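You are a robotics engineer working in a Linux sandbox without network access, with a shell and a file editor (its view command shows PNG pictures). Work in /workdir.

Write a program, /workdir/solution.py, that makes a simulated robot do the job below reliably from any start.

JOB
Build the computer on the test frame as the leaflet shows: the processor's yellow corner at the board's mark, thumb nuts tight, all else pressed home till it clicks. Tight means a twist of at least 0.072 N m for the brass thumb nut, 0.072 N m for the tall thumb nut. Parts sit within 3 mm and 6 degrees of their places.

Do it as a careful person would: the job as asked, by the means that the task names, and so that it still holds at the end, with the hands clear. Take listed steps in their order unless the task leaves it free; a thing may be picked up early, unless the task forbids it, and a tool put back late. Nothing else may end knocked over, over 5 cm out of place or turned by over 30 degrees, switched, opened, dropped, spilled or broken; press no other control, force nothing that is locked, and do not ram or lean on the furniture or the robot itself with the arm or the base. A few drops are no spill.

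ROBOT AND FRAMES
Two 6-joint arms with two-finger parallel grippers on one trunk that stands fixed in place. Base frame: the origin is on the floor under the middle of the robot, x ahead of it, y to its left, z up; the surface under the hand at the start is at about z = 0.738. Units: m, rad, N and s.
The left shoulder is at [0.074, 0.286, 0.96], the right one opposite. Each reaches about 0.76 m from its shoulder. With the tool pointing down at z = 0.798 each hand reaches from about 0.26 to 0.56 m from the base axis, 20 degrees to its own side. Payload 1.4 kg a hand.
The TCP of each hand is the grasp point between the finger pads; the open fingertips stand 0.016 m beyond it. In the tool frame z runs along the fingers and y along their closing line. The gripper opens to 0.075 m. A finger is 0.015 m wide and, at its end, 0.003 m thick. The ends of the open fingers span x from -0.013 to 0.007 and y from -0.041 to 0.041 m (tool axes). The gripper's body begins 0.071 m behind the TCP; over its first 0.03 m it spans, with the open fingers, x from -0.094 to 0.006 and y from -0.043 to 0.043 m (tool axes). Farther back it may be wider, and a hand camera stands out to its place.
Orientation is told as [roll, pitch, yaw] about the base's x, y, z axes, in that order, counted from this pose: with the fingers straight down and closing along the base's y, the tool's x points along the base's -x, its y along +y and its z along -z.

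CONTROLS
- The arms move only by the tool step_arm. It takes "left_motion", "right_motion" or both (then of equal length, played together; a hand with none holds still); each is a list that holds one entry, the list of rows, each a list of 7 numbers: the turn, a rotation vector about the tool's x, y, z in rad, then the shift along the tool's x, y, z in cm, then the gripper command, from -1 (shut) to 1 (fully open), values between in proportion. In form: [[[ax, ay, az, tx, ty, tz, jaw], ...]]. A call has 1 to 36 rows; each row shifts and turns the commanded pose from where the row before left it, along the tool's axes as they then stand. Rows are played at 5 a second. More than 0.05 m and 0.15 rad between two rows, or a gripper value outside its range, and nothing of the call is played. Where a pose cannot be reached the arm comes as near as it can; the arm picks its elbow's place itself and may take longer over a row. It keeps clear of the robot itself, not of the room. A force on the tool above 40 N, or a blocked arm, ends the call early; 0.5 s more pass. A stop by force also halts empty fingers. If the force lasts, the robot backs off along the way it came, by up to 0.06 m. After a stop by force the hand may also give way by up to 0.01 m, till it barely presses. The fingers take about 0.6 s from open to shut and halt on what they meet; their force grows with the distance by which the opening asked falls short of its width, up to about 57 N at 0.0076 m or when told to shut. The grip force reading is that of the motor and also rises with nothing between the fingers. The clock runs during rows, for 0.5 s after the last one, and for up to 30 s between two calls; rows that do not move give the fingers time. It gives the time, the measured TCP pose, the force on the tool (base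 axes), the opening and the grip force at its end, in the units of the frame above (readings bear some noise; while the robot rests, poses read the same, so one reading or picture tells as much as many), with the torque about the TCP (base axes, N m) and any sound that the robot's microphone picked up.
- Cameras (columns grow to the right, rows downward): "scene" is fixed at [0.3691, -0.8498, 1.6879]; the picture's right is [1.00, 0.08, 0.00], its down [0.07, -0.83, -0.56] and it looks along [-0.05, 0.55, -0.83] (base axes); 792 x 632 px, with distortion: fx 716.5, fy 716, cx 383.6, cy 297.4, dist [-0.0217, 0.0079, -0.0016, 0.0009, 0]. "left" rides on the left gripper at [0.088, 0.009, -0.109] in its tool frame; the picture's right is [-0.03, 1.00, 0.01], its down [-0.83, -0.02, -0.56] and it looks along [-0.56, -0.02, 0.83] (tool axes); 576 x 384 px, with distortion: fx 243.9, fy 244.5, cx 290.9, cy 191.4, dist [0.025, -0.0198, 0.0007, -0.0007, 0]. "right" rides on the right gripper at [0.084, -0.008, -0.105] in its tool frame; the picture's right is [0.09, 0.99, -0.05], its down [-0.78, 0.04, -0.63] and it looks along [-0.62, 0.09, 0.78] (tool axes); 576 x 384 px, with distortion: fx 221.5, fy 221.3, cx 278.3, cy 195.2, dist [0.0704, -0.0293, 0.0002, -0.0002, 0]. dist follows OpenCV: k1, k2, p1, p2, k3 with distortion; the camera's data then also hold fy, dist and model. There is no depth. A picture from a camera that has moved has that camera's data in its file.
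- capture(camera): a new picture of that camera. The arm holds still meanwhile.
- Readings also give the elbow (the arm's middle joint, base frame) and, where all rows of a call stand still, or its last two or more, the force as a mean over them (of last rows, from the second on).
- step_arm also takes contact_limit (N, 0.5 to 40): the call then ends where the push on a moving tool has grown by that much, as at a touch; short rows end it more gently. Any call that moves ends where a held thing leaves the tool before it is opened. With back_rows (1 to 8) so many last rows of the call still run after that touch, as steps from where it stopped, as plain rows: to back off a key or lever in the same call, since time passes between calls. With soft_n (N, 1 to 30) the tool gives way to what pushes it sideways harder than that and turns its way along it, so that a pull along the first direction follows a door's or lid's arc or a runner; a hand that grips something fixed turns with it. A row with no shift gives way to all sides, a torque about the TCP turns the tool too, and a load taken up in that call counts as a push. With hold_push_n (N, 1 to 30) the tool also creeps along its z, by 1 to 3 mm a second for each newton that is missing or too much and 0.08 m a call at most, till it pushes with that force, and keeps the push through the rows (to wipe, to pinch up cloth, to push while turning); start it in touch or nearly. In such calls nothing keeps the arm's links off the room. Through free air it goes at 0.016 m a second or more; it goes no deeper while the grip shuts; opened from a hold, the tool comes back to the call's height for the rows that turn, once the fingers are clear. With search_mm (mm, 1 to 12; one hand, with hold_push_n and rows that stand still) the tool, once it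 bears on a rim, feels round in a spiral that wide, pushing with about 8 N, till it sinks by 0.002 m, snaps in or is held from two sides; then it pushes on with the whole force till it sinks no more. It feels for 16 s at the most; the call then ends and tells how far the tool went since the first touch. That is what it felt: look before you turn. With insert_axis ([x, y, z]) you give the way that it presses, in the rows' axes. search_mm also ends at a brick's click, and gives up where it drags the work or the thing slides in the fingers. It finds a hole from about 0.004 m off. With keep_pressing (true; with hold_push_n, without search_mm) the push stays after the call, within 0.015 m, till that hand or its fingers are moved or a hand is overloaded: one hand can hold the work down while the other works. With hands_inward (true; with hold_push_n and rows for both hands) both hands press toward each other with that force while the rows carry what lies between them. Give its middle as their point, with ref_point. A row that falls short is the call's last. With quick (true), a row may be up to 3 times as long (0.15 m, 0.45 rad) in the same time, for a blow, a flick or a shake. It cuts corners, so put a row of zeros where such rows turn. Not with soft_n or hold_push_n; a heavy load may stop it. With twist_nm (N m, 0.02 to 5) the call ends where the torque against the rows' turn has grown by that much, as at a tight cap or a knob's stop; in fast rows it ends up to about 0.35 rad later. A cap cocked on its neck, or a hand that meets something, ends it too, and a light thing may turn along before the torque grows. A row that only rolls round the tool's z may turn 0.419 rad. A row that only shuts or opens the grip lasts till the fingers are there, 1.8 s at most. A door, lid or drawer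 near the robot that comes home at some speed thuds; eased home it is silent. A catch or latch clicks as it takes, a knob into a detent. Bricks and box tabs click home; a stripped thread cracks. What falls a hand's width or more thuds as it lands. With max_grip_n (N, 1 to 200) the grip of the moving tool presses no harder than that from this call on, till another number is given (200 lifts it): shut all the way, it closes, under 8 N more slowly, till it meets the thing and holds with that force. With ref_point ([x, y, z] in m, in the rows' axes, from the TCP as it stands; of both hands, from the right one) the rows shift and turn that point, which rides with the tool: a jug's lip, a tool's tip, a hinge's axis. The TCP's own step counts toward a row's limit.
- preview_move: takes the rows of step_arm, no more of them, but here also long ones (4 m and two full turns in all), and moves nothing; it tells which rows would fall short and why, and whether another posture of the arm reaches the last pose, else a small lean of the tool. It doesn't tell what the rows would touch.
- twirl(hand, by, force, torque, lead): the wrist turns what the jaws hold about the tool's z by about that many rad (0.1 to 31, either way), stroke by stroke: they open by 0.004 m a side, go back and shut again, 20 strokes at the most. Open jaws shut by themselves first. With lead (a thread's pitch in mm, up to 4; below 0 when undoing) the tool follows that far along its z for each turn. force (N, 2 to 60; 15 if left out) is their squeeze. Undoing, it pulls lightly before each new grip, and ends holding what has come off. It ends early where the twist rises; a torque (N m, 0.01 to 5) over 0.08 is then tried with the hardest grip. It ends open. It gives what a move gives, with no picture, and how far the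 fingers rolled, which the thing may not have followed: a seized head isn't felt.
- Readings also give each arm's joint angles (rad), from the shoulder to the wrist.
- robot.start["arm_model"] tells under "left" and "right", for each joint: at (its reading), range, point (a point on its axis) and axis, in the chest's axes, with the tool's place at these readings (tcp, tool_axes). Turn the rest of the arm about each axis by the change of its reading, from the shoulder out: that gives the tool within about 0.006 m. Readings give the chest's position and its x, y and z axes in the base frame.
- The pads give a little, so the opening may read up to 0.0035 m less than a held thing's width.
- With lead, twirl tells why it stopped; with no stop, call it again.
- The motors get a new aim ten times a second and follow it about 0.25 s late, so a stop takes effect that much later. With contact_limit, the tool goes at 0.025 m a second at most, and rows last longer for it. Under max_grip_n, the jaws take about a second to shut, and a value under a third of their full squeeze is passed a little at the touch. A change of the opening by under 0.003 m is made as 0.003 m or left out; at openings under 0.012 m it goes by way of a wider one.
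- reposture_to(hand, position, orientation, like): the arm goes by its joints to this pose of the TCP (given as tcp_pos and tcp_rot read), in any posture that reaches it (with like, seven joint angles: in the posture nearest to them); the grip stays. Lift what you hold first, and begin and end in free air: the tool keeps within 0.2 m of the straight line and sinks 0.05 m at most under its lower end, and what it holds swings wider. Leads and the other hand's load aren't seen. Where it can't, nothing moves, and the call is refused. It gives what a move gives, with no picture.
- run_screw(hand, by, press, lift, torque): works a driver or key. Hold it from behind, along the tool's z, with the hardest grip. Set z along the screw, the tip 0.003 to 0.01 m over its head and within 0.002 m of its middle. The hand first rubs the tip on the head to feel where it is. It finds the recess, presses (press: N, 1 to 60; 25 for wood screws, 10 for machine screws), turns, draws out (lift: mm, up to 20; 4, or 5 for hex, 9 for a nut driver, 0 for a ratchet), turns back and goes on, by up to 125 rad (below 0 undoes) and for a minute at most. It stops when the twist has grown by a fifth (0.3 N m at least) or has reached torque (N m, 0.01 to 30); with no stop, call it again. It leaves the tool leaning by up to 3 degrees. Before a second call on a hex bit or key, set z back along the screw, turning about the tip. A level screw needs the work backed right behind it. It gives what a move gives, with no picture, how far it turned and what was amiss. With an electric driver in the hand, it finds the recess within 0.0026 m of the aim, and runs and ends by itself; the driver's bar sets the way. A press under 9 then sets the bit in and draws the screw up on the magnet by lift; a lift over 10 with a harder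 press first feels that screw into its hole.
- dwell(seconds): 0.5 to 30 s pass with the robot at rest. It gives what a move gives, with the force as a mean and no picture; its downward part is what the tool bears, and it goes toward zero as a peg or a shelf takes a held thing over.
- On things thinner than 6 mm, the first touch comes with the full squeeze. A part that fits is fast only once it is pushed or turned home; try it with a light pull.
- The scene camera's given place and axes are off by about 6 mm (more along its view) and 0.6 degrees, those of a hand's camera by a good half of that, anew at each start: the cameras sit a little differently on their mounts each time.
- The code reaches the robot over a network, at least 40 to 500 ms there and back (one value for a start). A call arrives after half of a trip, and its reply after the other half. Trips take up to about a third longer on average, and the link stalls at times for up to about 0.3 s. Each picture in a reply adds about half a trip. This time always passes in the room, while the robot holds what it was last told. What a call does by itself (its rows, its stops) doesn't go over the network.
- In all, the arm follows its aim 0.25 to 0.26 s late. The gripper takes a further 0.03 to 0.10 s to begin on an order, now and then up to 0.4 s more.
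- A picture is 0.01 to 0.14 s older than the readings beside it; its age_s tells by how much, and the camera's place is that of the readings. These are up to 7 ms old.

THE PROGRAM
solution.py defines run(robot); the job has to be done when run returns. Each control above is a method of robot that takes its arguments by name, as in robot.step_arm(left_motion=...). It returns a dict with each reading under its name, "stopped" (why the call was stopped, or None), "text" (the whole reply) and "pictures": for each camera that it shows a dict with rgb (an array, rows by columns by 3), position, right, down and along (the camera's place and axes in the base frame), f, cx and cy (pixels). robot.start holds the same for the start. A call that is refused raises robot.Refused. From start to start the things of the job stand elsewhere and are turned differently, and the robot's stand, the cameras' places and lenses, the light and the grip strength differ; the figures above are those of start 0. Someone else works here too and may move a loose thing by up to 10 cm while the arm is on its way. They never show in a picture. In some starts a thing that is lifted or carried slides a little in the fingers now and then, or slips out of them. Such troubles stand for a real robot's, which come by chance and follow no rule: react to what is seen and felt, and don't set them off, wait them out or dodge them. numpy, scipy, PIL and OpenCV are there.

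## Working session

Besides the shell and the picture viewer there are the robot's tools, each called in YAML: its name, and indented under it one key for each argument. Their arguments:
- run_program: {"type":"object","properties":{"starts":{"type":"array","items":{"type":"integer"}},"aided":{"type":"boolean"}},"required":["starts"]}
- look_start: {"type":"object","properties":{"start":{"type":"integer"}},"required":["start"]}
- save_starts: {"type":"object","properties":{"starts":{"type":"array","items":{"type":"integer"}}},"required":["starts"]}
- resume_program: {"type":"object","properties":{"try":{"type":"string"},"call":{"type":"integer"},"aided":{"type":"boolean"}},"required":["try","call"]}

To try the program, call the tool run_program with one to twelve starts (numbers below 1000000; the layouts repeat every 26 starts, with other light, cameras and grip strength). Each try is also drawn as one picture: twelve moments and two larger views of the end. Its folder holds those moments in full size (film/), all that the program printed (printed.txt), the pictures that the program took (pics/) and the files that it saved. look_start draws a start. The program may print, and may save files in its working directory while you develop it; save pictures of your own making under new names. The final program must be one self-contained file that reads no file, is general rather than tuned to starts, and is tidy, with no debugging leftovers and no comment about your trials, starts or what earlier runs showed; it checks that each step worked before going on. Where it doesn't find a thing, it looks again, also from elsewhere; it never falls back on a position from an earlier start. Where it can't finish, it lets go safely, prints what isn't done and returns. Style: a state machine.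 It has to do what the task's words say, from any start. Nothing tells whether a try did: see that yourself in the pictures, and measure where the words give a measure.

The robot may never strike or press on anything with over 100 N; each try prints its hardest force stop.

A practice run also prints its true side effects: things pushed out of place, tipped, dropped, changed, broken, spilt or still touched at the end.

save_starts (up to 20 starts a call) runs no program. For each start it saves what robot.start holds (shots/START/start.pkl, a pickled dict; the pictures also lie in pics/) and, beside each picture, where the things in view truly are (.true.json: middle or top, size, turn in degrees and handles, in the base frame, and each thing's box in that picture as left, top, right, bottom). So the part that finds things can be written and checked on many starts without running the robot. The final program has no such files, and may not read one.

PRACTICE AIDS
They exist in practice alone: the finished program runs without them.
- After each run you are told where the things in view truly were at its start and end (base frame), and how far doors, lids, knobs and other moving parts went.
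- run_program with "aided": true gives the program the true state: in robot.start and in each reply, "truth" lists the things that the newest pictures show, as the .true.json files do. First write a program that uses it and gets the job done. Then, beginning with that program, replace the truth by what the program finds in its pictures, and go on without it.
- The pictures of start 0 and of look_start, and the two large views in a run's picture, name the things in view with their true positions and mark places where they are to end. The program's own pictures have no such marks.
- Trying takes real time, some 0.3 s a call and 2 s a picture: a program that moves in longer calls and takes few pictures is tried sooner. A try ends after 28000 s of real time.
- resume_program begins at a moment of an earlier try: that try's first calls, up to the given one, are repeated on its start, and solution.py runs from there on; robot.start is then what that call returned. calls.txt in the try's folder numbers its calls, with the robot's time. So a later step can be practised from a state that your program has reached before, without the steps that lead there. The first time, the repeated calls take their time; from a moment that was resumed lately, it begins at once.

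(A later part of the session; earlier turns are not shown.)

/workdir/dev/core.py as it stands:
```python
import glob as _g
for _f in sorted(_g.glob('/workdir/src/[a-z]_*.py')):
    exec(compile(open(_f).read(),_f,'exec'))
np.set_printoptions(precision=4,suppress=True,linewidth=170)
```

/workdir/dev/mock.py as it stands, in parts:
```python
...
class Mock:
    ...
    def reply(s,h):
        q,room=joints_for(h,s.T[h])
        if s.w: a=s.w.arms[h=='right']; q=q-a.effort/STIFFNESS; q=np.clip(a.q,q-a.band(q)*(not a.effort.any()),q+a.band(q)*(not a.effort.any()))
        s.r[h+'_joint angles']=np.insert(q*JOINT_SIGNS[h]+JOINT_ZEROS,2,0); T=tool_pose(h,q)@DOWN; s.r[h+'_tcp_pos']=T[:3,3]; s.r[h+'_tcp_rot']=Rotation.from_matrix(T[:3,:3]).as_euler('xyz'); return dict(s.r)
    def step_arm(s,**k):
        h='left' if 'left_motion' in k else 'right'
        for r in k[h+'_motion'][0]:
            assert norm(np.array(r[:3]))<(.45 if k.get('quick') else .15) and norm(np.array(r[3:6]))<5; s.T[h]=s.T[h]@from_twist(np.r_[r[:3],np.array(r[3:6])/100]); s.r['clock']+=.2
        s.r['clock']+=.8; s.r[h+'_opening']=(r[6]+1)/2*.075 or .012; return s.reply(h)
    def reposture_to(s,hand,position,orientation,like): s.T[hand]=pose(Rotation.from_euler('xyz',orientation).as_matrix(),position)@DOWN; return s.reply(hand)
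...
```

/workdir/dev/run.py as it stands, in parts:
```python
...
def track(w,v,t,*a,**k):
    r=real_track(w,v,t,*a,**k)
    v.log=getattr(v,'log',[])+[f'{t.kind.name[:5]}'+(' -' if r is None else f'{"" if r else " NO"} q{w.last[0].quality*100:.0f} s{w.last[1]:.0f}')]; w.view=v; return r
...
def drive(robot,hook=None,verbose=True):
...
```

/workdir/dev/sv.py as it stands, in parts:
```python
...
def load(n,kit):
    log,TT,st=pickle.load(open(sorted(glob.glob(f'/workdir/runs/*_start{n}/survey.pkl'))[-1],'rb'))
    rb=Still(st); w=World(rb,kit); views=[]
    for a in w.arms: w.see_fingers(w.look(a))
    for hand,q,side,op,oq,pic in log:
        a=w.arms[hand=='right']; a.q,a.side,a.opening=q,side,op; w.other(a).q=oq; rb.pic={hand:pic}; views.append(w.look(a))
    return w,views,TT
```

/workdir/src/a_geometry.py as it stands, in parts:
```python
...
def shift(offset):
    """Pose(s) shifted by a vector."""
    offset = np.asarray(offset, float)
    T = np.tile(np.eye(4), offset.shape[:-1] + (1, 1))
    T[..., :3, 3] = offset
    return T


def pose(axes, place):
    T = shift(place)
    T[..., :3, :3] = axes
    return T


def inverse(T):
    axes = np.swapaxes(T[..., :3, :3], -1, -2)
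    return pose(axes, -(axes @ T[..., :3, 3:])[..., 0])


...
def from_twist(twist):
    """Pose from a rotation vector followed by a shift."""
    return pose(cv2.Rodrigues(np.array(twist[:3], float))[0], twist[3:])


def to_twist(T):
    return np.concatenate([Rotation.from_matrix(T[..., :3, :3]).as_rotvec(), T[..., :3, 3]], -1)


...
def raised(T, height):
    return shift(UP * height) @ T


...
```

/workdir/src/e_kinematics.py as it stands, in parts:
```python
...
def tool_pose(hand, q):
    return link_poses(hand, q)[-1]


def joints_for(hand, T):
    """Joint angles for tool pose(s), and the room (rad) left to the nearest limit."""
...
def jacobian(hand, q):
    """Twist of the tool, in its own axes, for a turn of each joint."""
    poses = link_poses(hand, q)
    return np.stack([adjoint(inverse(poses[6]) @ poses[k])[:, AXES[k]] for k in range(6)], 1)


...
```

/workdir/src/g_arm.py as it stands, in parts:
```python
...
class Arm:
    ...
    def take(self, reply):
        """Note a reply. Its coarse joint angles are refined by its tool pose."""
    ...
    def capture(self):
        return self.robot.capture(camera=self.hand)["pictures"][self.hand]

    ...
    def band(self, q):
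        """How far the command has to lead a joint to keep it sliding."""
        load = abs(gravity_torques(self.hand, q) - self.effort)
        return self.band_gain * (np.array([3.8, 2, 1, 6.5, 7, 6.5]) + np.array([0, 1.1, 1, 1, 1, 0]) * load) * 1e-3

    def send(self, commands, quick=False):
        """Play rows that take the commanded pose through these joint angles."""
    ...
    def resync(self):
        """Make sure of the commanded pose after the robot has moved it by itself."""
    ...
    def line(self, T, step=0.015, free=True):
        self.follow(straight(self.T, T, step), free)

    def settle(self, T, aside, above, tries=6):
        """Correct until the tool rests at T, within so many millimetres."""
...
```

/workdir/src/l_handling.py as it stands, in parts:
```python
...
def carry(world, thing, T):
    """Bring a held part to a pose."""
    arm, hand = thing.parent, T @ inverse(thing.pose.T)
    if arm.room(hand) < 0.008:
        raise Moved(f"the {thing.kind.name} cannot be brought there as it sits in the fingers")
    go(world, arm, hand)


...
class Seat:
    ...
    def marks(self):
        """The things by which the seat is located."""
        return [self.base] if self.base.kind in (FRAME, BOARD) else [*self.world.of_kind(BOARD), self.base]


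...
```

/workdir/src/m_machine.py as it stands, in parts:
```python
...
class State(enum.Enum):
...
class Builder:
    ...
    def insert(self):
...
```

```bash
cd /workdir && cat > solution.py <<'E'
import sys; sys.path[:0]=['/workdir/dev']
from run import *
def hook(b,state):
    w,t,s,arm=b.world,b.thing,b.seat,b.leg.arm; s.way=b.leg.way
    carry(w,t,raised(s.T,0.04)); print('q',arm.q.round(2),'band',(arm.band(arm.q)*1e3).round())
    c=arm.q+arm.bias; arm.send([c])
    def step(j,d,rows=1):
        c[j]+=d*1e-3; q=arm.q.copy(); arm.send([c.copy()]*rows)
        dq=(arm.q-q)*1e3; o=np.delete(dq,j)
        return '%+d>%.0f/%.0f'%(d,dq[j],(c-arm.q)[j]*1e3)+('(%s)'%' '.join('%.0f'%x for x in dq) if abs(o).max()>1.5 else '')
    for j,ds in ((1,[-20,-5,-5,0,-5,40,5,5,0,5,-40,-5,-5,0,20]),(2,[-10,-5,-5,0,15,5,5,0,-15,-5,-5,30,0,-30,0,10]),(3,[8,4,4,0,-16,-4,-4,16,4,4,-8]),(4,[8,4,4,0,-16,-4,-4,16,4,4,-8])):
        print('J',j+1,*[step(j,d) for d in ds])
    return State.DONE
def run(robot): drive(robot,hook)
E
```

```text
(no output)
```

resume_program:
  try: "033_start16"
  call: 405
  aided: true

```text
start 16: the program ran to its end; ended at 674 s after 56 calls; force stops 0; side effects: tc guard is still touched; picture: runs/034_start16/film.png
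truly, at the start (base frame, m): test frame middle [0.505, 0.079, 0.755], turned -109.0 degrees; mainboard middle [0.599, 0.394, 0.753], turned 113.0 degrees; processor middle [0.506, -0.54, 0.752], turned 94.0 degrees; heat sink middle [0.449, -0.127, 0.755], turned -17.0 degrees; brass thumb nut middle [0.346, 0.13, 0.744], turned -39.0 degrees; brass thumb nut middle [0.315, 0.177, 0.744], turned -137.0 degrees; brass thumb nut middle [0.46, 0.387, 0.744], turned 88.0 degrees; brass thumb nut middle [0.315, -0.179, 0.744], turned -25.0 degrees; storage module middle [0.352, -0.315, 0.745], turned -158.0 degrees; tall thumb nut middle [0.417, -0.202, 0.744], turned 18.0 degrees; tall thumb nut middle [0.39, 0.385, 0.744], turned 148.0 degrees; cooling fan middle [0.604, -0.356, 0.745], turned 79.0 degrees; fan guard middle [0.483, -0.373, 0.743], turned -40.0 degrees; memory module middle [0.59, -0.206, 0.757], turned 113.0 degrees; memory module middle [0.619, -0.194, 0.757], turned 113.0 degrees; network card middle [0.321, -0.1, 0.743], turned 91.0 degrees
truly, at the end (base frame, m): test frame middle [0.505, 0.079, 0.755], turned -109.0 degrees; mainboard middle [0.505, 0.078, 0.777], turned -109.0 degrees; processor middle [0.517, 0.079, 0.769], turned -109.0 degrees; heat sink middle [0.516, 0.079, 0.787], turned 71.0 degrees; brass thumb nut middle [0.346, 0.13, 0.744], turned -39.0 degrees; brass thumb nut middle [0.315, 0.177, 0.744], turned -137.0 degrees; brass thumb nut middle [0.46, 0.387, 0.744], turned 88.0 degrees; brass thumb nut middle [0.315, -0.179, 0.744], turned -25.0 degrees; storage module middle [0.498, 0.014, 0.771], turned -110.0 degrees; tall thumb nut middle [0.417, -0.202, 0.744], turned 18.0 degrees; tall thumb nut middle [0.39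, 0.385, 0.744], turned 148.0 degrees; cooling fan middle [0.516, 0.079, 0.805], turned 161.0 degrees; fan guard middle [0.511, 0.082, 0.856], turned 71.0 degrees; memory module middle [0.59, -0.206, 0.757], turned 113.0 degrees; memory module middle [0.619, -0.194, 0.757], turned 113.0 degrees; network card middle [0.321, -0.1, 0.743], turned 91.0 degrees
```

```bash
cd /workdir && grep -v '^$' $(ls -d runs/* | tail -1)/printed.txt
```

```text
resume (np.float64(0.15600000000000705), '/workdir/runs/033_start16/ck405.pkl', 405)
q [ 0.69  1.05 -0.86 -0.75  0.22  0.5 ] band [ 5. 21.  9.  7.  7.  6.]
J 2 -20>-5/-15 -5>1/-21(-0 1 -13 9 0 0) -5>-1/-24(-0 -1 2 1 -1 1) +0>-0/-24 -5>-1/-28(1 -1 -5 2 -0 0) +40>-1/14(-0 -1 17 -16 2 -1) +5>2/17(-2 2 11 -3 -0 -0) +5>-0/22 +0>-0/22 +5>21/6(1 21 -27 16 -1 2) -40>-8/-26(-2 -8 11 -0 1 1) -5>-8/-23(2 -8 -7 2 -1 -1) -5>0/-28(-1 0 -13 7 -1 1) +0>-0/-28 +20>-4/-4(-2 -4 29 -25 0 -1)
J 3 -10>-8/-17(1 -1 -8 8 -0 1) -5>-7/-15 -5>-22/2(0 -0 -22 5 0 0) +0>0/2 +15>24/-7(1 1 24 -6 0 -1) +5>1/-3(-1 -0 1 4 -0 1) +5>6/-4(1 -2 6 -4 0 -1) +0>0/-4 -15>-27/8(0 0 -27 11 -0 1) -5>-18/21(-1 1 -18 8 -0 0) -5>20/-4(1 -0 20 -14 0 -0) +30>41/-15(-3 1 41 -5 2 0) +0>-3/-12(2 -0 -3 3 -2 -1) -30>-18/-24(0 -1 -18 -3 -0 1) +0>0/-24 +10>-4/-10(-0 -1 -4 4 0 -0)
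J 4 +8>16/-7(-1 2 -16 16 -0 0) +4>-2/-1(1 -2 7 -2 -0 -1) +4>-0/4(-0 0 2 -0 -0 0) +0>-0/4 -16>-16/4(0 0 5 -16 0 -0) -4>1/-1(-0 2 -3 1 -0 1) -4>-1/-4(-1 -2 1 -1 1 -0) +16>9/3(2 -0 6 9 -0 0) +4>-0/7 +4>11/0(-1 0 -9 11 1 0) -8>-7/-1(-1 0 -2 -7 1 -0)
J 5 +8>-1/12(2 0 -0 -0 -1 -1) +4>5/11(-0 -0 2 -0 5 1) +4>4/11 +0>-0/11 -16>-2/-3(0 -1 9 -10 -2 -1) -4>-2/-5(-1 3 -9 18 -2 3) -4>-8/-1(-3 -0 -4 -7 -8 -2) +16>5/11(3 -1 4 -2 5 -0) +4>4/11(0 1 3 1 4 -0) +4>0/15 -8>0/7(-1 -2 2 -1 0 0)
END @461 t674 real40 
```

```bash
cd /workdir && cat > solution.py <<'E'
import sys; sys.path[:0]=['/workdir/dev']
from run import *
def hook(b,state):
    w,t,s,arm=b.world,b.thing,b.seat,b.leg.arm; s.way=b.leg.way
    carry(w,t,raised(s.T,0.04))
    c=arm.q+arm.bias; arm.send([c]); L=[]
    def row(*steps):
        q=arm.q.copy(); c0=joints_for(arm.hand,arm.command)[0]; rows=[]
        for st in steps:
            st=np.array(st,float)*1e-3; arm.command=arm.command@from_twist(st); rows.append([*st[:3].tolist(),*(st[3:]*100).tolist(),-1])
        arm.take(arm.robot.step_arm(right_motion=[rows],max_grip_n=arm.squeeze)); L.append((arm.command,arm.q,arm.reply['right_force'],arm.reply['right_ft_torque']))
        return '(%s)'%' '.join('%d'%round(x) for x in (arm.q-q)[:5]*1e3)
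    print((arm.command).round(4))
    print('x',*[row((0,0,0,.2,0,0)) for _ in range(14)])
    print('-x',*[row((0,0,0,-.2,0,0)) for _ in range(14)])
    print('ry',*[row((0,1,0,0,0,0)) for _ in range(14)])
    print('rz+-',*[row((0,0,s,0,0,0)) for s in (1,-1)*4])
    print('rz+-0',*[row((0,0,s,0,0,0),(0,)*6,(0,)*6) for s in (1,-1)*3])
    pickle.dump(L,open('L.pkl','wb'))
    return State.DONE
def run(robot): drive(robot,hook)
E
```

```text
(no output)
```

resume_program:
  try: "033_start16"
  call: 405
  aided: true

```text
start 16: the program ran to its end; ended at 678 s after 59 calls; force stops 0; side effects: tc guard is still touched; picture: runs/035_start16/film.png
truly, at the start (base frame, m): test frame middle [0.505, 0.079, 0.755], turned -109.0 degrees; mainboard middle [0.599, 0.394, 0.753], turned 113.0 degrees; processor middle [0.506, -0.54, 0.752], turned 94.0 degrees; heat sink middle [0.449, -0.127, 0.755], turned -17.0 degrees; brass thumb nut middle [0.346, 0.13, 0.744], turned -39.0 degrees; brass thumb nut middle [0.315, 0.177, 0.744], turned -137.0 degrees; brass thumb nut middle [0.46, 0.387, 0.744], turned 88.0 degrees; brass thumb nut middle [0.315, -0.179, 0.744], turned -25.0 degrees; storage module middle [0.352, -0.315, 0.745], turned -158.0 degrees; tall thumb nut middle [0.417, -0.202, 0.744], turned 18.0 degrees; tall thumb nut middle [0.39, 0.385, 0.744], turned 148.0 degrees; cooling fan middle [0.604, -0.356, 0.745], turned 79.0 degrees; fan guard middle [0.483, -0.373, 0.743], turned -40.0 degrees; memory module middle [0.59, -0.206, 0.757], turned 113.0 degrees; memory module middle [0.619, -0.194, 0.757], turned 113.0 degrees; network card middle [0.321, -0.1, 0.743], turned 91.0 degrees
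truly, at the end (base frame, m): test frame middle [0.505, 0.079, 0.755], turned -109.0 degrees; mainboard middle [0.505, 0.078, 0.777], turned -109.0 degrees; heat sink middle [0.516, 0.079, 0.787], turned 71.0 degrees; brass thumb nut middle [0.346, 0.13, 0.744], turned -39.0 degrees; brass thumb nut middle [0.315, 0.177, 0.744], turned -137.0 degrees; brass thumb nut middle [0.46, 0.387, 0.744], turned 88.0 degrees; brass thumb nut middle [0.315, -0.179, 0.744], turned -25.0 degrees; storage module middle [0.498, 0.014, 0.771], turned -110.0 degrees; tall thumb nut middle [0.417, -0.202, 0.744], turned 18.0 degrees; tall thumb nut middle [0.39, 0.385, 0.744], turned 148.0 degrees; cooling fan middle [0.516, 0.079, 0.805], turned 161.0 degrees; fan guard middle [0.511, 0.081, 0.856], turned 71.0 degrees; memory module middle [0.619, -0.194, 0.757], turned 113.0 degrees; network card middle [0.321, -0.1, 0.743], turned 91.0 degrees; computer leaflet middle [0.799, -0.02, 0.875], turned -98.0 degrees; slotted stand middle [0.586, -0.208, 0.744], turned -67.0 degrees
```

```bash
cd /workdir && grep -v '^$' $(ls -d runs/* | tail -1)/printed.txt
```

```text
resume (np.float64(0.15600000000000705), '/workdir/runs/033_start16/ck405.pkl', 405)
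[[-0.2421 -0.9361  0.2551  0.509 ]
 [-0.7993  0.3415  0.4944  0.0903]
 [-0.5499 -0.0842 -0.8309  0.877 ]
 [ 0.      0.      0.      1.    ]]
x (0 1 -1 0 0) (0 0 0 0 0) (-1 -1 1 0 1) (0 0 0 0 0) (0 0 0 0 0) (0 0 0 0 0) (1 -1 8 -3 -1) (0 1 -1 0 0) (0 0 0 0 0) (0 0 0 0 0) (0 0 0 0 0) (0 0 0 0 0) (0 0 0 0 0) (-2 0 15 -6 1)
-x (2 -1 1 0 -1) (0 0 0 0 0) (0 0 0 0 0) (2 0 0 0 0) (-1 0 0 0 0) (0 0 0 0 0) (0 0 0 0 1) (0 0 0 0 0) (0 0 0 0 0) (1 1 -12 4 -1) (0 0 0 0 0) (0 0 0 0 0) (0 0 0 0 0) (-1 0 -9 4 1)
ry (0 0 0 0 0) (0 0 0 0 0) (0 0 0 0 0) (0 0 0 0 0) (0 0 0 0 0) (0 0 0 0 0) (0 0 0 0 0) (0 0 0 0 0) (0 0 0 0 0) (0 0 0 0 0) (-1 14 -49 33 -3) (0 0 0 0 0) (0 0 0 0 0) (0 0 0 0 0)
rz+- (0 0 0 0 0) (0 0 0 0 0) (0 0 0 0 0) (0 0 0 0 0) (0 0 0 0 0) (0 0 0 0 0) (0 0 0 0 0) (0 0 0 0 0)
rz+-0 (0 0 0 0 0) (0 0 0 0 0) (0 0 0 0 0) (0 0 0 0 0) (0 0 0 0 0) (0 0 0 0 0)
END @464 t678 real45 
```

```bash
cd /workdir && cat > /tmp/d.py <<'E'
import sys; sys.path[:0]=['/workdir/dev']
from core import *
import pickle
L=pickle.load(open('runs/035_start16/L.pkl','rb')); q=None
for k,(C,qq,F,M) in enumerate(L[:42]):
    e=Rotation.from_matrix((C@DOWN)[:3,:3]).as_euler('xyz')
    if k<28: print(k+1,(C[:3,3]*1e3).round(2),'' if q is None or abs(qq-q).max()<4e-4 else ((qq-q)*1e3).round(1))
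    elif k in(28,37,38,41): print(k+1,(e*1e3).round(1))
    q=qq
E
python /tmp/d.py; tail -3 runs/035_start16/calls.txt | cut -c1-300
```

```text
1 [508.93  90.14 876.9 ] 
2 [508.88  89.98 876.79] 
3 [508.83  89.82 876.68] [-0.7 -0.8  1.3 -0.5  0.6  0.3]
4 [508.78  89.66 876.57] 
5 [508.73  89.5  876.46] 
6 [508.68  89.34 876.35] 
7 [508.64  89.18 876.24] [ 0.8 -1.2  8.  -3.2 -1.  -0.5]
8 [508.59  89.02 876.13] [-0.   0.6 -0.6  0.1  0.  -0. ]
9 [508.54  88.86 876.02] 
10 [508.49  88.7  875.91] 
11 [508.44  88.54 875.8 ] 
12 [508.39  88.38 875.69] 
13 [508.34  88.22 875.58] 
14 [508.3   88.06 875.47] [-2.3  0.4 14.7 -6.3  0.9  0.2]
15 [508.34  88.22 875.58] [ 1.7 -1.   0.8  0.4 -0.6 -0.3]
16 [508.39  88.38 875.69] 
17 [508.44  88.54 875.8 ] 
18 [508.49  88.7  875.91] [ 1.7  0.1 -0.4 -0.5 -0.   0.1]
19 [508.54  88.86 876.02] [-1.4  0.5 -0.4  0.4  0.1 -0.2]
20 [508.59  89.02 876.13] 
21 [508.64  89.18 876.24] [-0.3 -0.1 -0.3 -0.3  0.6  0.1]
22 [508.68  89.34 876.35] 
23 [508.73  89.5  876.46] 
24 [508.78  89.66 876.57] [  1.    0.8 -12.3   4.1  -0.6   0. ]
25 [508.83  89.82 876.68] 
26 [508.88  89.98 876.79] 
27 [508.93  90.14 876.9 ] 
28 [508.97  90.3  877.01] [-0.7 -0.1 -9.   3.9  0.7  0.4]
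29 [-101.  -581.3 1276.5]
38 [-100.4 -572.3 1275.5]
39 [-100.3 -571.3 1275.3]
42 [-100.1 -568.4 1275. ]
462 675.4 s step_arm
463 676.8 s step_arm
464 678.1 s step_arm
```

```bash
cd /workdir && cat > solution.py <<'E'
import sys; sys.path[:0]=['/workdir/dev']
from run import *
def hook(b,state):
    w,t,s,arm=b.world,b.thing,b.seat,b.leg.arm; s.way=b.leg.way
    carry(w,t,raised(s.T,0.04))
    c=arm.q+arm.bias; arm.send([c]); L=[]
    def row(st,wig):
        q=arm.q.copy(); goal=arm.command@from_twist(np.array(st,float)*1e-3); rows=[]
        for aim in [tool_pose(arm.hand,joints_for(arm.hand,goal)[0]+np.array(wig)*1e-3)]*any(wig)+[goal]:
            st=to_twist(inverse(arm.command)@aim); arm.command=aim; rows.append([*st[:3].tolist(),*(st[3:]*100).tolist(),-1])
        arm.take(arm.robot.step_arm(right_motion=[rows],max_grip_n=arm.squeeze)); L.append((arm.command,arm.q,arm.reply['right_force'],arm.reply['right_ft_torque']))
        return '(%s)'%' '.join('%d'%round(x) for x in (arm.q-q)[1:4]*1e3)
    W=(0,8,0,0,0,0)
    print('x',*[row((0,0,0,.2,0,0),W) for _ in range(14)])
    print('-x',*[row((0,0,0,-.2,0,0),W) for _ in range(14)])
    print('ry',*[row((0,1,0,0,0,0),(0,-8,0,0,0,0)) for _ in range(14)])
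    print('-ry',*[row((0,-2,0,0,0,0),(0,)*6) for _ in range(20)])
    print('ry',*[row((0,2,0,0,0,0),(0,)*6) for _ in range(14)])
    pickle.dump(L,open('L.pkl','wb'))
    return State.DONE
def run(robot): drive(robot,hook)
E
```

```text
(no output)
```

resume_program:
  try: "033_start16"
  call: 405
  aided: true

```text
start 16: the program ran to its end; ended at 705 s after 79 calls; force stops 0; side effects: tc guard is still touched; picture: runs/036_start16/film.png
truly, at the start (base frame, m): test frame middle [0.505, 0.079, 0.755], turned -109.0 degrees; mainboard middle [0.599, 0.394, 0.753], turned 113.0 degrees; processor middle [0.506, -0.54, 0.752], turned 94.0 degrees; heat sink middle [0.449, -0.127, 0.755], turned -17.0 degrees; brass thumb nut middle [0.346, 0.13, 0.744], turned -39.0 degrees; brass thumb nut middle [0.315, 0.177, 0.744], turned -137.0 degrees; brass thumb nut middle [0.46, 0.387, 0.744], turned 88.0 degrees; brass thumb nut middle [0.315, -0.179, 0.744], turned -25.0 degrees; storage module middle [0.352, -0.315, 0.745], turned -158.0 degrees; tall thumb nut middle [0.417, -0.202, 0.744], turned 18.0 degrees; tall thumb nut middle [0.39, 0.385, 0.744], turned 148.0 degrees; cooling fan middle [0.604, -0.356, 0.745], turned 79.0 degrees; fan guard middle [0.483, -0.373, 0.743], turned -40.0 degrees; memory module middle [0.59, -0.206, 0.757], turned 113.0 degrees; memory module middle [0.619, -0.194, 0.757], turned 113.0 degrees; network card middle [0.321, -0.1, 0.743], turned 91.0 degrees
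truly, at the end (base frame, m): test frame middle [0.505, 0.079, 0.755], turned -109.0 degrees; mainboard middle [0.505, 0.078, 0.777], turned -109.0 degrees; heat sink middle [0.516, 0.079, 0.787], turned 71.0 degrees; brass thumb nut middle [0.346, 0.13, 0.744], turned -39.0 degrees; brass thumb nut middle [0.315, 0.177, 0.744], turned -137.0 degrees; brass thumb nut middle [0.46, 0.387, 0.744], turned 88.0 degrees; brass thumb nut middle [0.315, -0.179, 0.744], turned -25.0 degrees; storage module middle [0.498, 0.014, 0.771], turned -110.0 degrees; tall thumb nut middle [0.417, -0.202, 0.744], turned 18.0 degrees; tall thumb nut middle [0.39, 0.385, 0.744], turned 148.0 degrees; cooling fan middle [0.516, 0.079, 0.805], turned 161.0 degrees; fan guard middle [0.511, 0.084, 0.855], turned 71.0 degrees; memory module middle [0.619, -0.194, 0.757], turned 113.0 degrees; network card middle [0.321, -0.1, 0.743], turned 91.0 degrees; computer leaflet middle [0.799, -0.02, 0.875], turned -98.0 degrees; slotted stand middle [0.586, -0.208, 0.744], turned -67.0 degrees
```

```bash
cd /workdir && grep -v '^$' $(ls -d runs/* | tail -1)/printed.txt
```

```text
resume (np.float64(0.15600000000000705), '/workdir/runs/033_start16/ck405.pkl', 405)
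x (1 7 -1) (-1 5 -4) (0 0 0) (-1 8 -7) (0 -7 7) (0 6 -4) (1 -5 3) (-1 5 -3) (0 4 -2) (-1 5 -1) (0 4 -3) (0 2 -4) (0 -6 4) (-1 4 -2)
-x (0 1 -4) (1 -3 5) (-1 -2 1) (0 -4 4) (0 5 -4) (1 -15 8) (-2 -19 5) (0 7 0) (1 7 0) (-1 -24 6) (1 8 3) (1 -8 4) (1 -8 4) (0 2 -1)
ry (1 -4 1) (-1 0 0) (4 -6 2) (0 11 -5) (1 -14 10) (2 -7 5) (1 0 -1) (2 -5 3) (2 -2 2) (-1 0 1) (5 -12 6) (-1 5 -3) (1 -1 2) (3 -8 11)
-ry (0 0 0) (0 0 -1) (0 0 0) (0 27 -24) (0 0 0) (-4 25 -19) (0 0 0) (0 0 0) (0 0 0) (0 0 0) (-9 29 -20) (1 3 -1) (0 0 0) (0 0 0) (-9 21 -19) (0 0 0) (0 0 0) (0 0 0) (-12 24 -19) (1 0 0)
ry (0 0 0) (0 0 0) (0 0 0) (-1 -7 7) (1 0 0) (1 -37 24) (0 0 0) (-1 0 1) (0 0 0) (0 0 0) (0 0 0) (11 -40 32) (1 0 0) (0 0 0)
END @484 t705 real64 
```

```bash
cd /workdir && cat > solution.py <<'E'
import sys; sys.path[:0]=['/workdir/dev']
from run import *
def hook(b,state):
    w,t,s,arm=b.world,b.thing,b.seat,b.leg.arm; s.way=b.leg.way
    carry(w,t,raised(s.T,0.03)); print('q',arm.q.round(2),'band',(arm.band(arm.q)*1e3).round())
    c=arm.q+arm.bias; arm.send([c])
    def step(j,d):
        c[j]+=d*1e-3; q=arm.q.copy(); here=tool_pose(arm.hand,c)
        try: rep=arm.robot.reposture_to(hand=arm.hand, position=here[:3, 3].tolist(), orientation=Rotation.from_matrix((here @ DOWN)[:3, :3]).as_euler("xyz").tolist(), like=np.insert(c * JOINT_SIGNS[arm.hand] + JOINT_ZEROS, 2, 0).tolist())
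        except arm.robot.Refused as e: return str(e)[:150]
        arm.command=here; arm.take(rep)
        dq=(arm.q-q)*1e3; o=np.delete(dq,j)
        return '%+d>%.0f/%.0f'%(d,dq[j],(c-arm.q)[j]*1e3)+('(%s)'%' '.join('%.0f'%x for x in dq) if abs(o).max()>2.5 else '')
    for j,ds in ((1,[-20,-5,-5,0,-5,40,5,5,0,5,-40,-5,-5,0,20]),(2,[-10,-5,-5,0,15,5,5,0,-15,-5,-5,30,0,-30,0,10]),(3,[8,2,2,2,0,-14,-2,-2,14,2,2,-8]),(4,[8,2,2,2,-14,-2,-2,14,2,2,-8]),(1,[30,20,10,10,10,10,10,-100])):
        t0=arm.robot.clock; print('J',j+1,*[step(j,d) for d in ds],'%.1fs'%((arm.robot.clock-t0)/len(ds)))
    return State.DONE
def run(robot): drive(robot,hook)
E
```

```text
(no output)
```

resume_program:
  try: "033_start16"
  call: 405
  aided: true

```text
start 16: the program ran to its end; ended at 682 s after 65 calls; force stops 0; side effects: tc guard is still touched; picture: runs/037_start16/film.png
truly, at the start (base frame, m): test frame middle [0.505, 0.079, 0.755], turned -109.0 degrees; mainboard middle [0.599, 0.394, 0.753], turned 113.0 degrees; processor middle [0.506, -0.54, 0.752], turned 94.0 degrees; heat sink middle [0.449, -0.127, 0.755], turned -17.0 degrees; brass thumb nut middle [0.346, 0.13, 0.744], turned -39.0 degrees; brass thumb nut middle [0.315, 0.177, 0.744], turned -137.0 degrees; brass thumb nut middle [0.46, 0.387, 0.744], turned 88.0 degrees; brass thumb nut middle [0.315, -0.179, 0.744], turned -25.0 degrees; storage module middle [0.352, -0.315, 0.745], turned -158.0 degrees; tall thumb nut middle [0.417, -0.202, 0.744], turned 18.0 degrees; tall thumb nut middle [0.39, 0.385, 0.744], turned 148.0 degrees; cooling fan middle [0.604, -0.356, 0.745], turned 79.0 degrees; fan guard middle [0.483, -0.373, 0.743], turned -40.0 degrees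; memory module middle [0.59, -0.206, 0.757], turned 113.0 degrees; memory module middle [0.619, -0.194, 0.757], turned 113.0 degrees; network card middle [0.321, -0.1, 0.743], turned 91.0 degrees
truly, at the end (base frame, m): test frame middle [0.505, 0.079, 0.755], turned -109.0 degrees; mainboard middle [0.505, 0.078, 0.777], turned -109.0 degrees; heat sink middle [0.517, 0.079, 0.787], turned 71.0 degrees; brass thumb nut middle [0.346, 0.13, 0.744], turned -39.0 degrees; brass thumb nut middle [0.315, 0.177, 0.744], turned -137.0 degrees; brass thumb nut middle [0.46, 0.387, 0.744], turned 88.0 degrees; brass thumb nut middle [0.315, -0.179, 0.744], turned -25.0 degrees; storage module middle [0.498, 0.014, 0.771], turned -110.0 degrees; tall thumb nut middle [0.417, -0.202, 0.744], turned 18.0 degrees; tall thumb nut middle [0.39, 0.385, 0.744], turned 148.0 degrees; cooling fan middle [0.517, 0.079, 0.805], turned 161.0 degrees; fan guard middle [0.508, 0.08, 0.833], turned 71.0 degrees; network card middle [0.321, -0.1, 0.743], turned 91.0 degrees; computer leaflet middle [0.799, -0.02, 0.875], turned -98.0 degrees; slotted stand middle [0.586, -0.208, 0.744], turned -67.0 degrees
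```

```bash
cd /workdir && grep -v '^$' $(ls -d runs/* | tail -1)/printed.txt | cut -c1-500 | awk '!/!!/ || n++<2'
```

```text
resume (np.float64(0.15600000000000705), '/workdir/runs/033_start16/ck405.pkl', 405)
q [ 0.69  1.06 -0.82 -0.78  0.22  0.5 ] band [ 5. 21.  9.  6.  6.  6.]
J 2 -20>-3/-18(-2 -3 -8 6 2 -0) -5>0/-23(4 0 -14 5 -2 -0) -5>-2/-26 +0>-0/-26 -5>-3/-29 +40>2/9(0 2 12 -12 1 -1) +5>10/5(-4 10 -12 14 0 2) +5>-1/11(2 -1 18 -16 -0 -1) +0>1/10(1 1 3 -1 0 -0) +5>1/14 -40>-2/-25(0 -2 -14 14 -0 2) -5>-1/-28(-1 -1 -4 0 -0 -0) -5>-14/-19(0 -14 22 -20 -0 -1) +0>-0/-19 +20>2/-0 1.0s
J 3 -10>-14/-7 -5>-15/3(0 2 -15 12 -0 0) -5>15/-17(0 -3 15 -19 0 -2) +0>0/-18 +15>-0/-2(0 0 -0 4 1 -1) +5>8/-5 +5>-1/1(-1 1 -1 8 -0 0) +0>0/1 -15>-14/-1(-2 -1 -14 5 0 1) -5>-9/3(1 1 -9 4 -0 1) -5>0/-2(2 -1 0 -6 -1 0) +30>19/9 +0>5/4 -30>-17/-9(-3 0 -17 0 -0 2) +0>-5/-4 +10>15/-9(1 -0 15 -5 1 -0) 1.0s
J 4 +8>12/-0(-0 0 -7 12 -1 -0) +2>1/1 +2>-0/3 +2>-1/7(2 -1 5 -1 -0 -1) +0>-0/7 -14>5/-12(-2 1 -10 5 1 2) -2>-7/-7 -2>-0/-9 +14>2/3 +2>0/4 +2>-0/6 -8>-0/-1 1.0s
J 5 +8>1/8(1 -1 10 -9 1 -2) +2>6/4(-2 0 -0 3 6 3) +2>0/6 +2>0/8 -14>-1/-5 -2>0/-7 -2>-13/3 +14>7/11 +2>4/9(-0 0 -4 3 4 1) +2>0/11 -8>0/3(1 -1 -10 4 0 -1) 1.0s
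J 2 +30>12/17(-2 12 9 -8 2 0) +20>24/13 +10>-1/24(1 -1 9 -7 -2 -1) +10>22/13(-2 22 -11 10 2 2) +10>0/22(2 0 1 -4 -1 -1) +10>1/31(1 1 3 -7 2 -0) +10>10/32(-4 10 -18 11 -0 2) -100>-31/-38(1 -31 9 10 -1 -0) 1.0s
END @470 t682 real51 
```

```bash
cd /workdir && cat > /tmp/d.py <<'E'
import sys; sys.path[:0]=['/workdir/dev']
from core import *
import pickle
L=pickle.load(open('runs/036_start16/L.pkl','rb'))
for k,(C,q,F,M) in list(enumerate(L))[44:76]:
    T=tool_pose('right',q); tau=jacobian('right',q).T@(np.array([M,F])@T[:3,:3]).ravel()
    print(k-41,'cmd lag',*((joints_for('right',C)[0]-q)[1:4]*1e3).round().astype(int),'| F lag',*(tau/STIFFNESS*1e3)[1:4].round().astype(int),'|',*F, '| pitch %.1f'%(1e3*Rotation.from_matrix((C@DOWN)[:3,:3]).as_euler('xyz')[1]))
E
python /tmp/d.py
```

```text
3 cmd lag -7 29 -21 | F lag -1 6 67 | -2.4 -2.3 0.5 | pitch -577.6
4 cmd lag -10 10 -3 | F lag 14 16 106 | -3.3 -2.5 -1.3 | pitch -579.6
5 cmd lag -14 18 -9 | F lag 8 9 55 | -1.6 -1.4 -0.8 | pitch -581.6
6 cmd lag -14 0 5 | F lag -17 -34 -274 | 9.4 7.3 0.6 | pitch -583.6
7 cmd lag -17 7 -1 | F lag -8 -19 -160 | 5.7 4.3 0.1 | pitch -585.6
8 cmd lag -21 14 -6 | F lag -2 -13 -124 | 4.4 3.8 -0.5 | pitch -587.5
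9 cmd lag -24 21 -12 | F lag -8 -17 -141 | 4.6 4.0 0.1 | pitch -589.5
10 cmd lag -27 28 -17 | F lag -9 -18 -141 | 5.4 3.3 0.3 | pitch -591.5
11 cmd lag -22 6 -3 | F lag -19 -43 -344 | 12.2 9.6 0.4 | pitch -593.5
12 cmd lag -26 9 -7 | F lag -3 -11 -97 | 3.7 2.5 -0.3 | pitch -595.5
13 cmd lag -29 16 -12 | F lag -1 -8 -77 | 3.3 1.7 -0.4 | pitch -597.5
14 cmd lag -32 22 -17 | F lag 9 -1 -50 | 2.5 1.9 -1.7 | pitch -599.5
15 cmd lag -26 8 -3 | F lag -3 -11 -92 | 3.3 2.7 -0.3 | pitch -601.5
16 cmd lag -29 15 -8 | F lag -10 -20 -152 | 5.3 4.3 0.3 | pitch -603.5
17 cmd lag -32 21 -13 | F lag -9 -19 -145 | 5.3 3.8 0.3 | pitch -605.5
18 cmd lag -35 27 -19 | F lag -8 -19 -145 | 5.3 4.1 0.2 | pitch -607.4
19 cmd lag -26 9 -4 | F lag -15 -45 -369 | 13.0 10.9 -0.5 | pitch -609.4
20 cmd lag -29 15 -10 | F lag -14 -28 -208 | 6.9 6.3 0.5 | pitch -611.4
21 cmd lag -27 9 -5 | F lag -19 -30 -212 | 7.0 5.9 1.2 | pitch -609.4
22 cmd lag -24 3 0 | F lag -12 -29 -227 | 8.2 6.4 0.1 | pitch -607.4
23 cmd lag -21 -4 6 | F lag -16 -27 -196 | 6.0 6.0 0.9 | pitch -605.5
24 cmd lag -17 -3 4 | F lag -13 -32 -260 | 8.6 8.1 0.0 | pitch -603.5
25 cmd lag -15 -9 9 | F lag 3 -6 -67 | 2.2 2.7 -0.9 | pitch -601.5
26 cmd lag -14 22 -10 | F lag -8 -21 -175 | 6.2 5.1 0.0 | pitch -599.5
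27 cmd lag -11 15 -5 | F lag -10 -8 -39 | 1.2 0.7 1.2 | pitch -597.5
28 cmd lag -7 9 0 | F lag -15 -29 -222 | 7.5 6.3 0.8 | pitch -595.5
29 cmd lag -4 2 5 | F lag -4 -7 -51 | 2.1 1.1 0.3 | pitch -593.5
30 cmd lag -1 -5 11 | F lag -5 -8 -61 | 2.2 1.3 0.3 | pitch -591.5
31 cmd lag 2 -12 16 | F lag -4 -8 -62 | 2.0 1.8 0.1 | pitch -589.5
32 cmd lag -5 21 -10 | F lag -13 -14 -83 | 2.0 2.9 1.4 | pitch -587.5
33 cmd lag -2 14 -5 | F lag -1 3 39 | -1.3 -1.5 0.4 | pitch -585.6
34 cmd lag 1 7 1 | F lag -2 2 30 | -1.2 -1.1 0.5 | pitch -583.6
```

```bash
cd /workdir && cat > solution.py <<'E'
import numpy as np
def run(robot):
    last=[None]
    def series(name,row,n,key,i,rows=1):
        o=[]
        for k in range(n):
            r=robot.step_arm(right_motion=[[list(row)+[1]]+[[0]*6+[1]]*(rows-1)]); v=r[key][i]*1e3
            o.append('%.*f'%(1 if 'pos' in key else 0,v) if v!=last[0] else '.'); last[0]=v
        print(name,*o)
    series('pre',(0,0,.03,0,0,0),1,'right_tcp_rot',2)
    series('rz',(0,0,.002,0,0,0),30,'right_tcp_rot',2)
    series('-rz',(0,0,-.002,0,0,0),30,'right_tcp_rot',2)
    series('pre',(0,0,0,0,0,1.5),1,'right_tcp_pos',2)
    series('z',(0,0,0,0,0,.02),30,'right_tcp_pos',2)
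    series('pre',(0,0,0,0,1,0),1,'right_tcp_pos',1)
    series('y',(0,0,0,0,.02,0),30,'right_tcp_pos',1)
    series('pre',(0.03,0,0,0,0,0),1,'right_tcp_rot',0)
    series('rx',(0.002,0,0,0,0,0),30,'right_tcp_rot',0)
E
```

```text
(no output)
```

run_program:
  starts: [0]
  aided: true

```text
start 0: the program ran to its end; ended at 130 s after 154 calls; force stops 0; side effects: none; picture: runs/038_start0/film.png
truly, at the start (base frame, m): test frame middle [0.433, -0.068, 0.756], turned 169.0 degrees; mainboard middle [0.434, 0.176, 0.753], turned -168.0 degrees; processor middle [0.358, -0.302, 0.751], turned -99.0 degrees; heat sink middle [0.452, -0.297, 0.755], turned -5.0 degrees; brass thumb nut middle [0.326, 0.064, 0.744], turned 63.0 degrees; brass thumb nut middle [0.294, -0.306, 0.744], turned 75.0 degrees; brass thumb nut middle [0.389, 0.335, 0.744], turned -174.0 degrees; brass thumb nut middle [0.474, 0.305, 0.744], turned 100.0 degrees; storage module middle [0.282, -0.41, 0.745], turned -71.0 degrees; tall thumb nut middle [0.32, 0.138, 0.744], turned -120.0 degrees; tall thumb nut middle [0.282, -0.499, 0.744], turned -125.0 degrees; cooling fan middle [0.382, -0.452, 0.745], turned -2.0 degrees; fan guard middle [0.316, -0.597, 0.743], turned -63.0 degrees; memory module middle [0.593, -0.36, 0.757], turned 90.0 degrees; memory module middle [0.624, -0.36, 0.757], turned 90.0 degrees; network card middle [0.466, -0.438, 0.743], turned -18.0 degrees
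truly, at the end (base frame, m): test frame middle [0.433, -0.068, 0.756], turned 169.0 degrees; mainboard middle [0.434, 0.176, 0.753], turned -168.0 degrees; processor middle [0.358, -0.302, 0.751], turned -99.0 degrees; heat sink middle [0.452, -0.297, 0.755], turned -5.0 degrees; brass thumb nut middle [0.326, 0.064, 0.744], turned 63.0 degrees; brass thumb nut middle [0.294, -0.306, 0.744], turned 75.0 degrees; brass thumb nut middle [0.389, 0.335, 0.744], turned -174.0 degrees; brass thumb nut middle [0.474, 0.305, 0.744], turned 100.0 degrees; storage module middle [0.282, -0.41, 0.745], turned -71.0 degrees; tall thumb nut middle [0.32, 0.138, 0.744], turned -120.0 degrees; tall thumb nut middle [0.282, -0.499, 0.744], turned -125.0 degrees; cooling fan middle [0.382, -0.452, 0.745], turned -2.0 degrees; fan guard middle [0.316, -0.597, 0.743], turned -63.0 degrees; memory module middle [0.593, -0.36, 0.757], turned 90.0 degrees; memory module middle [0.624, -0.36, 0.757], turned 90.0 degrees; network card middle [0.466, -0.438, 0.743], turned -18.0 degrees
pre -24
rz -23 . . -32 . . . . -39 . . -44 -45 . . -53 . . . -59 -58 . -65 . . . -70 . . -77
-rz . . . -75 . -77 . . -73 . . . -70 . -68 . . -56 -57 . . . -51 . . . -40 -42 . -40
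pre 994.4
z 994.2 . . . . 992.8 . 992.7 992.8 991.4 . . . 991.3 . . 991.0 . . . 990.5 . . . 990.0 . 989.5 . 988.5 .
pre -262.4
y . . -261.9 . . -261.4 . -260.9 . . . -260.4 . . -259.6 . -258.9 . . -258.6 . . -258.0 . . -257.2 . . . -256.5
pre -12
rx . . -21 . . . -30 . . . . . -38 . . . -47 -45 . . -54 . . . . -63 . . -72 .
```

```bash
cd /workdir && cat > solution.py <<'E'
import numpy as np, cv2
def run(robot):
    def series(name,row,n,key,i):
        ref=None
        for k in range(n):
            r=robot.step_arm(right_motion=[[list(row)+[1]]]); c=robot.capture(camera='right'); p=c['pictures']['right']
            g=cv2.cvtColor(np.ascontiguousarray(p['rgb']),cv2.COLOR_RGB2GRAY)
            if ref is None:
                ref=g; m=np.zeros_like(g); m[30:200,150:430]=1; pts=cv2.goodFeaturesToTrack(g,80,.05,5,mask=m)
            new,ok,_=cv2.calcOpticalFlowPyrLK(ref,g,pts,None)
            print(name,k,'%.1f'%(r[key][i]*1e3),'img',(np.median((new-pts)[:,0],0)/p['f']*1e3).round(1),'j',*(np.array(r['right_joint angles'])*1e3).round().astype(int)[[0,1,3,4,5,6]]%100)
    robot.step_arm(right_motion=[[[.04,0,0,0,0,0,1]]])
    series('rx',(0.002,0,0,0,0,0),14,'right_tcp_rot',0)
    robot.step_arm(right_motion=[[[0,.04,0,0,0,0,1]]])
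    series('ry',(0,.002,0,0,0,0),14,'right_tcp_rot',1)
E
```

```text
(no output)
```

run_program:
  starts: [0]
  aided: true

```text
start 0: the program ran to its end; ended at 32 s after 58 calls; force stops 0; side effects: none; picture: runs/039_start0/film.png
truly, at the start (base frame, m): test frame middle [0.433, -0.068, 0.756], turned 169.0 degrees; mainboard middle [0.434, 0.176, 0.753], turned -168.0 degrees; processor middle [0.358, -0.302, 0.751], turned -99.0 degrees; heat sink middle [0.452, -0.297, 0.755], turned -5.0 degrees; brass thumb nut middle [0.326, 0.064, 0.744], turned 63.0 degrees; brass thumb nut middle [0.294, -0.306, 0.744], turned 75.0 degrees; brass thumb nut middle [0.389, 0.335, 0.744], turned -174.0 degrees; brass thumb nut middle [0.474, 0.305, 0.744], turned 100.0 degrees; storage module middle [0.282, -0.41, 0.745], turned -71.0 degrees; tall thumb nut middle [0.32, 0.138, 0.744], turned -120.0 degrees; tall thumb nut middle [0.282, -0.499, 0.744], turned -125.0 degrees; cooling fan middle [0.382, -0.452, 0.745], turned -2.0 degrees; fan guard middle [0.316, -0.597, 0.743], turned -63.0 degrees; memory module middle [0.593, -0.36, 0.757], turned 90.0 degrees; memory module middle [0.624, -0.36, 0.757], turned 90.0 degrees; network card middle [0.466, -0.438, 0.743], turned -18.0 degrees
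truly, at the end (base frame, m): test frame middle [0.433, -0.068, 0.756], turned 169.0 degrees; mainboard middle [0.434, 0.176, 0.753], turned -168.0 degrees; processor middle [0.358, -0.302, 0.751], turned -99.0 degrees; heat sink middle [0.452, -0.297, 0.755], turned -5.0 degrees; brass thumb nut middle [0.326, 0.064, 0.744], turned 63.0 degrees; brass thumb nut middle [0.294, -0.306, 0.744], turned 75.0 degrees; brass thumb nut middle [0.389, 0.335, 0.744], turned -174.0 degrees; brass thumb nut middle [0.474, 0.305, 0.744], turned 100.0 degrees; storage module middle [0.282, -0.41, 0.745], turned -71.0 degrees; tall thumb nut middle [0.32, 0.138, 0.744], turned -120.0 degrees; tall thumb nut middle [0.282, -0.499, 0.744], turned -125.0 degrees; cooling fan middle [0.382, -0.452, 0.745], turned -2.0 degrees; fan guard middle [0.316, -0.597, 0.743], turned -63.0 degrees; memory module middle [0.593, -0.36, 0.757], turned 90.0 degrees; memory module middle [0.624, -0.36, 0.757], turned 90.0 degrees; network card middle [0.466, -0.438, 0.743], turned -18.0 degrees
rx 0 -28.0 img [0. 0.] j 24 0 14 26 99 20
rx 1 -28.0 img [-0.  -0.1] j 24 0 14 26 99 20
rx 2 -28.0 img [ 0. -0.] j 24 0 14 26 99 20
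rx 3 -28.0 img [-0.2 -0. ] j 24 0 14 26 99 20
rx 4 -28.0 img [-0.1  0. ] j 24 0 14 26 99 20
rx 5 -37.0 img [ 5.3 -2.3] j 31 0 14 26 7 24
rx 6 -37.0 img [ 5.4 -2.3] j 31 0 14 26 7 24
rx 7 -37.0 img [ 5.3 -2.4] j 31 0 14 26 7 24
rx 8 -37.0 img [ 5.3 -1.7] j 31 0 14 26 7 24
rx 9 -37.0 img [ 5.5 -2.4] j 31 0 14 26 7 24
rx 10 -46.0 img [12.4 -1.9] j 36 0 14 26 16 36
rx 11 -46.0 img [12.5 -2.6] j 36 0 14 26 16 36
rx 12 -46.0 img [12.6 -2.4] j 36 0 14 26 16 36
rx 13 -46.0 img [12.5 -1.7] j 36 0 14 26 16 34
ry 0 32.0 img [0. 0.] j 36 35 88 57 16 34
ry 1 32.0 img [-0.1 -0.1] j 36 35 88 57 16 34
ry 2 38.0 img [-0.5  4. ] j 36 40 88 57 16 36
ry 3 37.0 img [-0.6  4. ] j 36 40 88 57 16 36
ry 4 42.0 img [0.3 8.2] j 38 42 82 66 16 36
ry 5 42.0 img [0.6 7.4] j 36 42 82 66 16 36
ry 6 42.0 img [0.3 7.4] j 36 42 82 66 16 36
ry 7 47.0 img [ 2.1 11.4] j 36 47 77 71 16 41
ry 8 47.0 img [ 2.2 11.4] j 36 47 77 70 16 41
ry 9 51.0 img [ 2.3 13. ] j 36 52 72 75 16 41
ry 10 51.0 img [ 2.5 13.1] j 36 52 72 75 16 41
ry 11 51.0 img [ 2.4 12.9] j 36 52 72 75 16 41
ry 12 50.0 img [ 2.3 13. ] j 33 52 72 75 16 40
ry 13 50.0 img [ 2.2 13.1] j 33 52 72 75 16 40
```

```bash
cd /workdir && cat > solution.py <<'E'
import sys; sys.path[:0]=['/workdir/dev']
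from run import *
def hook(b,state):
    w,t,s,arm=b.world,b.thing,b.seat,b.leg.arm; s.way=b.leg.way; mouth=t.kind.mouth*w.size
    aim=lambda h,o=(0,0): shift((o[0]*MM,o[1]*MM,h))@s.T@inverse(t.pose.T)
    def look():
        v=w.look(arm)
        for o in [*s.marks(),t]: w.track(v,o)
    def st(): x=to_twist(inverse(s.T)@t.T); return '(%.0f,%.0f,%.0f|%.1f,%.1f,%.1f)'%(*x[:3]/DEG,*((t.T-s.T)[:3,3]/MM))
    carry(w,t,raised(s.T,mouth+0.014)); look()
    for o in ((0,0),(2,0),(-2,0),(0,2),(0,-2)):
        arm.line(aim(mouth+.006,o),.004); look(); arm.settle(aim(mouth+.005,o),1,2,2)
        arm.line(aim(mouth-.001,o),.002,free=False); a=st(); t0=arm.robot.clock
        r=arm.robot.step_arm(**{arm.hand+'_motion':[[[0]*6+[-1]]]},hold_push_n=8,search_mm=4,insert_axis=(-arm.command[2,:3]).tolist(),max_grip_n=arm.squeeze); arm.take(r); a+=' > '+st()+' %.0fs F%s'%(arm.robot.clock-t0,r[arm.hand+'_force'])
        arm.resync(); look(); print(o,a,st())
        arm.line(aim(mouth+.012),.004,free=False)
    return State.DONE
def run(robot): drive(robot,hook)
E
```

```text
(no output)
```

resume_program:
  try: "033_start16"
  call: 405
  aided: true

```text
start 16: the program ran to its end; ended at 760 s after 48 calls; force stops 0; side effects: tc guard is still touched; picture: runs/040_start16/film.png
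truly, at the start (base frame, m): test frame middle [0.505, 0.079, 0.755], turned -109.0 degrees; mainboard middle [0.599, 0.394, 0.753], turned 113.0 degrees; processor middle [0.506, -0.54, 0.752], turned 94.0 degrees; heat sink middle [0.449, -0.127, 0.755], turned -17.0 degrees; brass thumb nut middle [0.346, 0.13, 0.744], turned -39.0 degrees; brass thumb nut middle [0.315, 0.177, 0.744], turned -137.0 degrees; brass thumb nut middle [0.46, 0.387, 0.744], turned 88.0 degrees; brass thumb nut middle [0.315, -0.179, 0.744], turned -25.0 degrees; storage module middle [0.352, -0.315, 0.745], turned -158.0 degrees; tall thumb nut middle [0.417, -0.202, 0.744], turned 18.0 degrees; tall thumb nut middle [0.39, 0.385, 0.744], turned 148.0 degrees; cooling fan middle [0.604, -0.356, 0.745], turned 79.0 degrees; fan guard middle [0.483, -0.373, 0.743], turned -40.0 degrees; memory module middle [0.59, -0.206, 0.757], turned 113.0 degrees; memory module middle [0.619, -0.194, 0.757], turned 113.0 degrees; network card middle [0.321, -0.1, 0.743], turned 91.0 degrees
truly, at the end (base frame, m): test frame middle [0.505, 0.079, 0.755], turned -109.0 degrees; mainboard middle [0.506, 0.079, 0.777], turned -110.0 degrees; heat sink middle [0.518, 0.08, 0.787], turned 70.0 degrees; brass thumb nut middle [0.346, 0.13, 0.744], turned -39.0 degrees; brass thumb nut middle [0.315, 0.177, 0.744], turned -137.0 degrees; brass thumb nut middle [0.46, 0.387, 0.744], turned 88.0 degrees; brass thumb nut middle [0.315, -0.179, 0.744], turned -25.0 degrees; storage module middle [0.499, 0.015, 0.771], turned -110.0 degrees; tall thumb nut middle [0.417, -0.202, 0.744], turned 18.0 degrees; tall thumb nut middle [0.39, 0.385, 0.744], turned 148.0 degrees; cooling fan middle [0.518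, 0.08, 0.805], turned 160.0 degrees; fan guard middle [0.519, 0.079, 0.822], turned 64.0 degrees; network card middle [0.321, -0.1, 0.743], turned 91.0 degrees; computer leaflet middle [0.799, -0.02, 0.875], turned -98.0 degrees; slotted stand middle [0.586, -0.208, 0.744], turned -67.0 degrees
```

```bash
cd /workdir && grep -v '^$' $(ls -d runs/* | tail -1)/printed.txt | cut -c1-400
```

```text
resume (np.float64(0.15600000000000705), '/workdir/runs/033_start16/ck405.pkl', 405)
   !! 414 ['the right tool went since the first touch: [0.0006, 0.0004, -0.0035]']
(0, 0) (-0,-0,-0|-0.1,-0.2,5.5) > (-1,-8,0|-11.0,3.4,-1.4) 18s F[-0.6, 5.4, 10.9] (-4,-5,2|-6.5,1.8,5.8)
   !! 423 ['the right tool went since the first touch: [0.0012, 0.0007, -0.0035]']
(2, 0) (-0,-0,1|1.4,-0.8,12.1) > (-5,-11,-0|-2.1,4.5,2.0) 19s F[2.4, 3.6, 11.2] (-3,-1,1|1.4,6.6,7.6)
   !! 432 ['the right tool went since the first touch: [0.0003, 0.0012, -0.0017]']
(-2, 0) (0,-0,0|-2.6,1.2,11.5) > (1,-6,2|-2.2,2.4,7.1) 17s F[-1.6, 1.0, 12.3] (3,-11,4|-0.8,2.8,10.7)
   !! 441 ['the right tool went since the first touch: [0.0003, 0.0013, -0.0008]']
(0, 2) (0,-0,0|-1.0,3.6,12.0) > (0,-3,2|-0.6,4.2,9.3) 17s F[-0.1, 1.4, 8.7] (3,-10,3|0.8,5.3,13.4)
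   !! 450 ['the right tool went since the first touch: [0.0006, 0.0005, -0.0011]']
(0, -2) (-0,-1,0|1.0,2.9,12.7) > (1,-2,1|1.9,3.0,10.8) 17s F[-2.9, 0.4, 10.2] (1,-2,0|1.1,4.8,14.4)
END @453 t760 real235 
```

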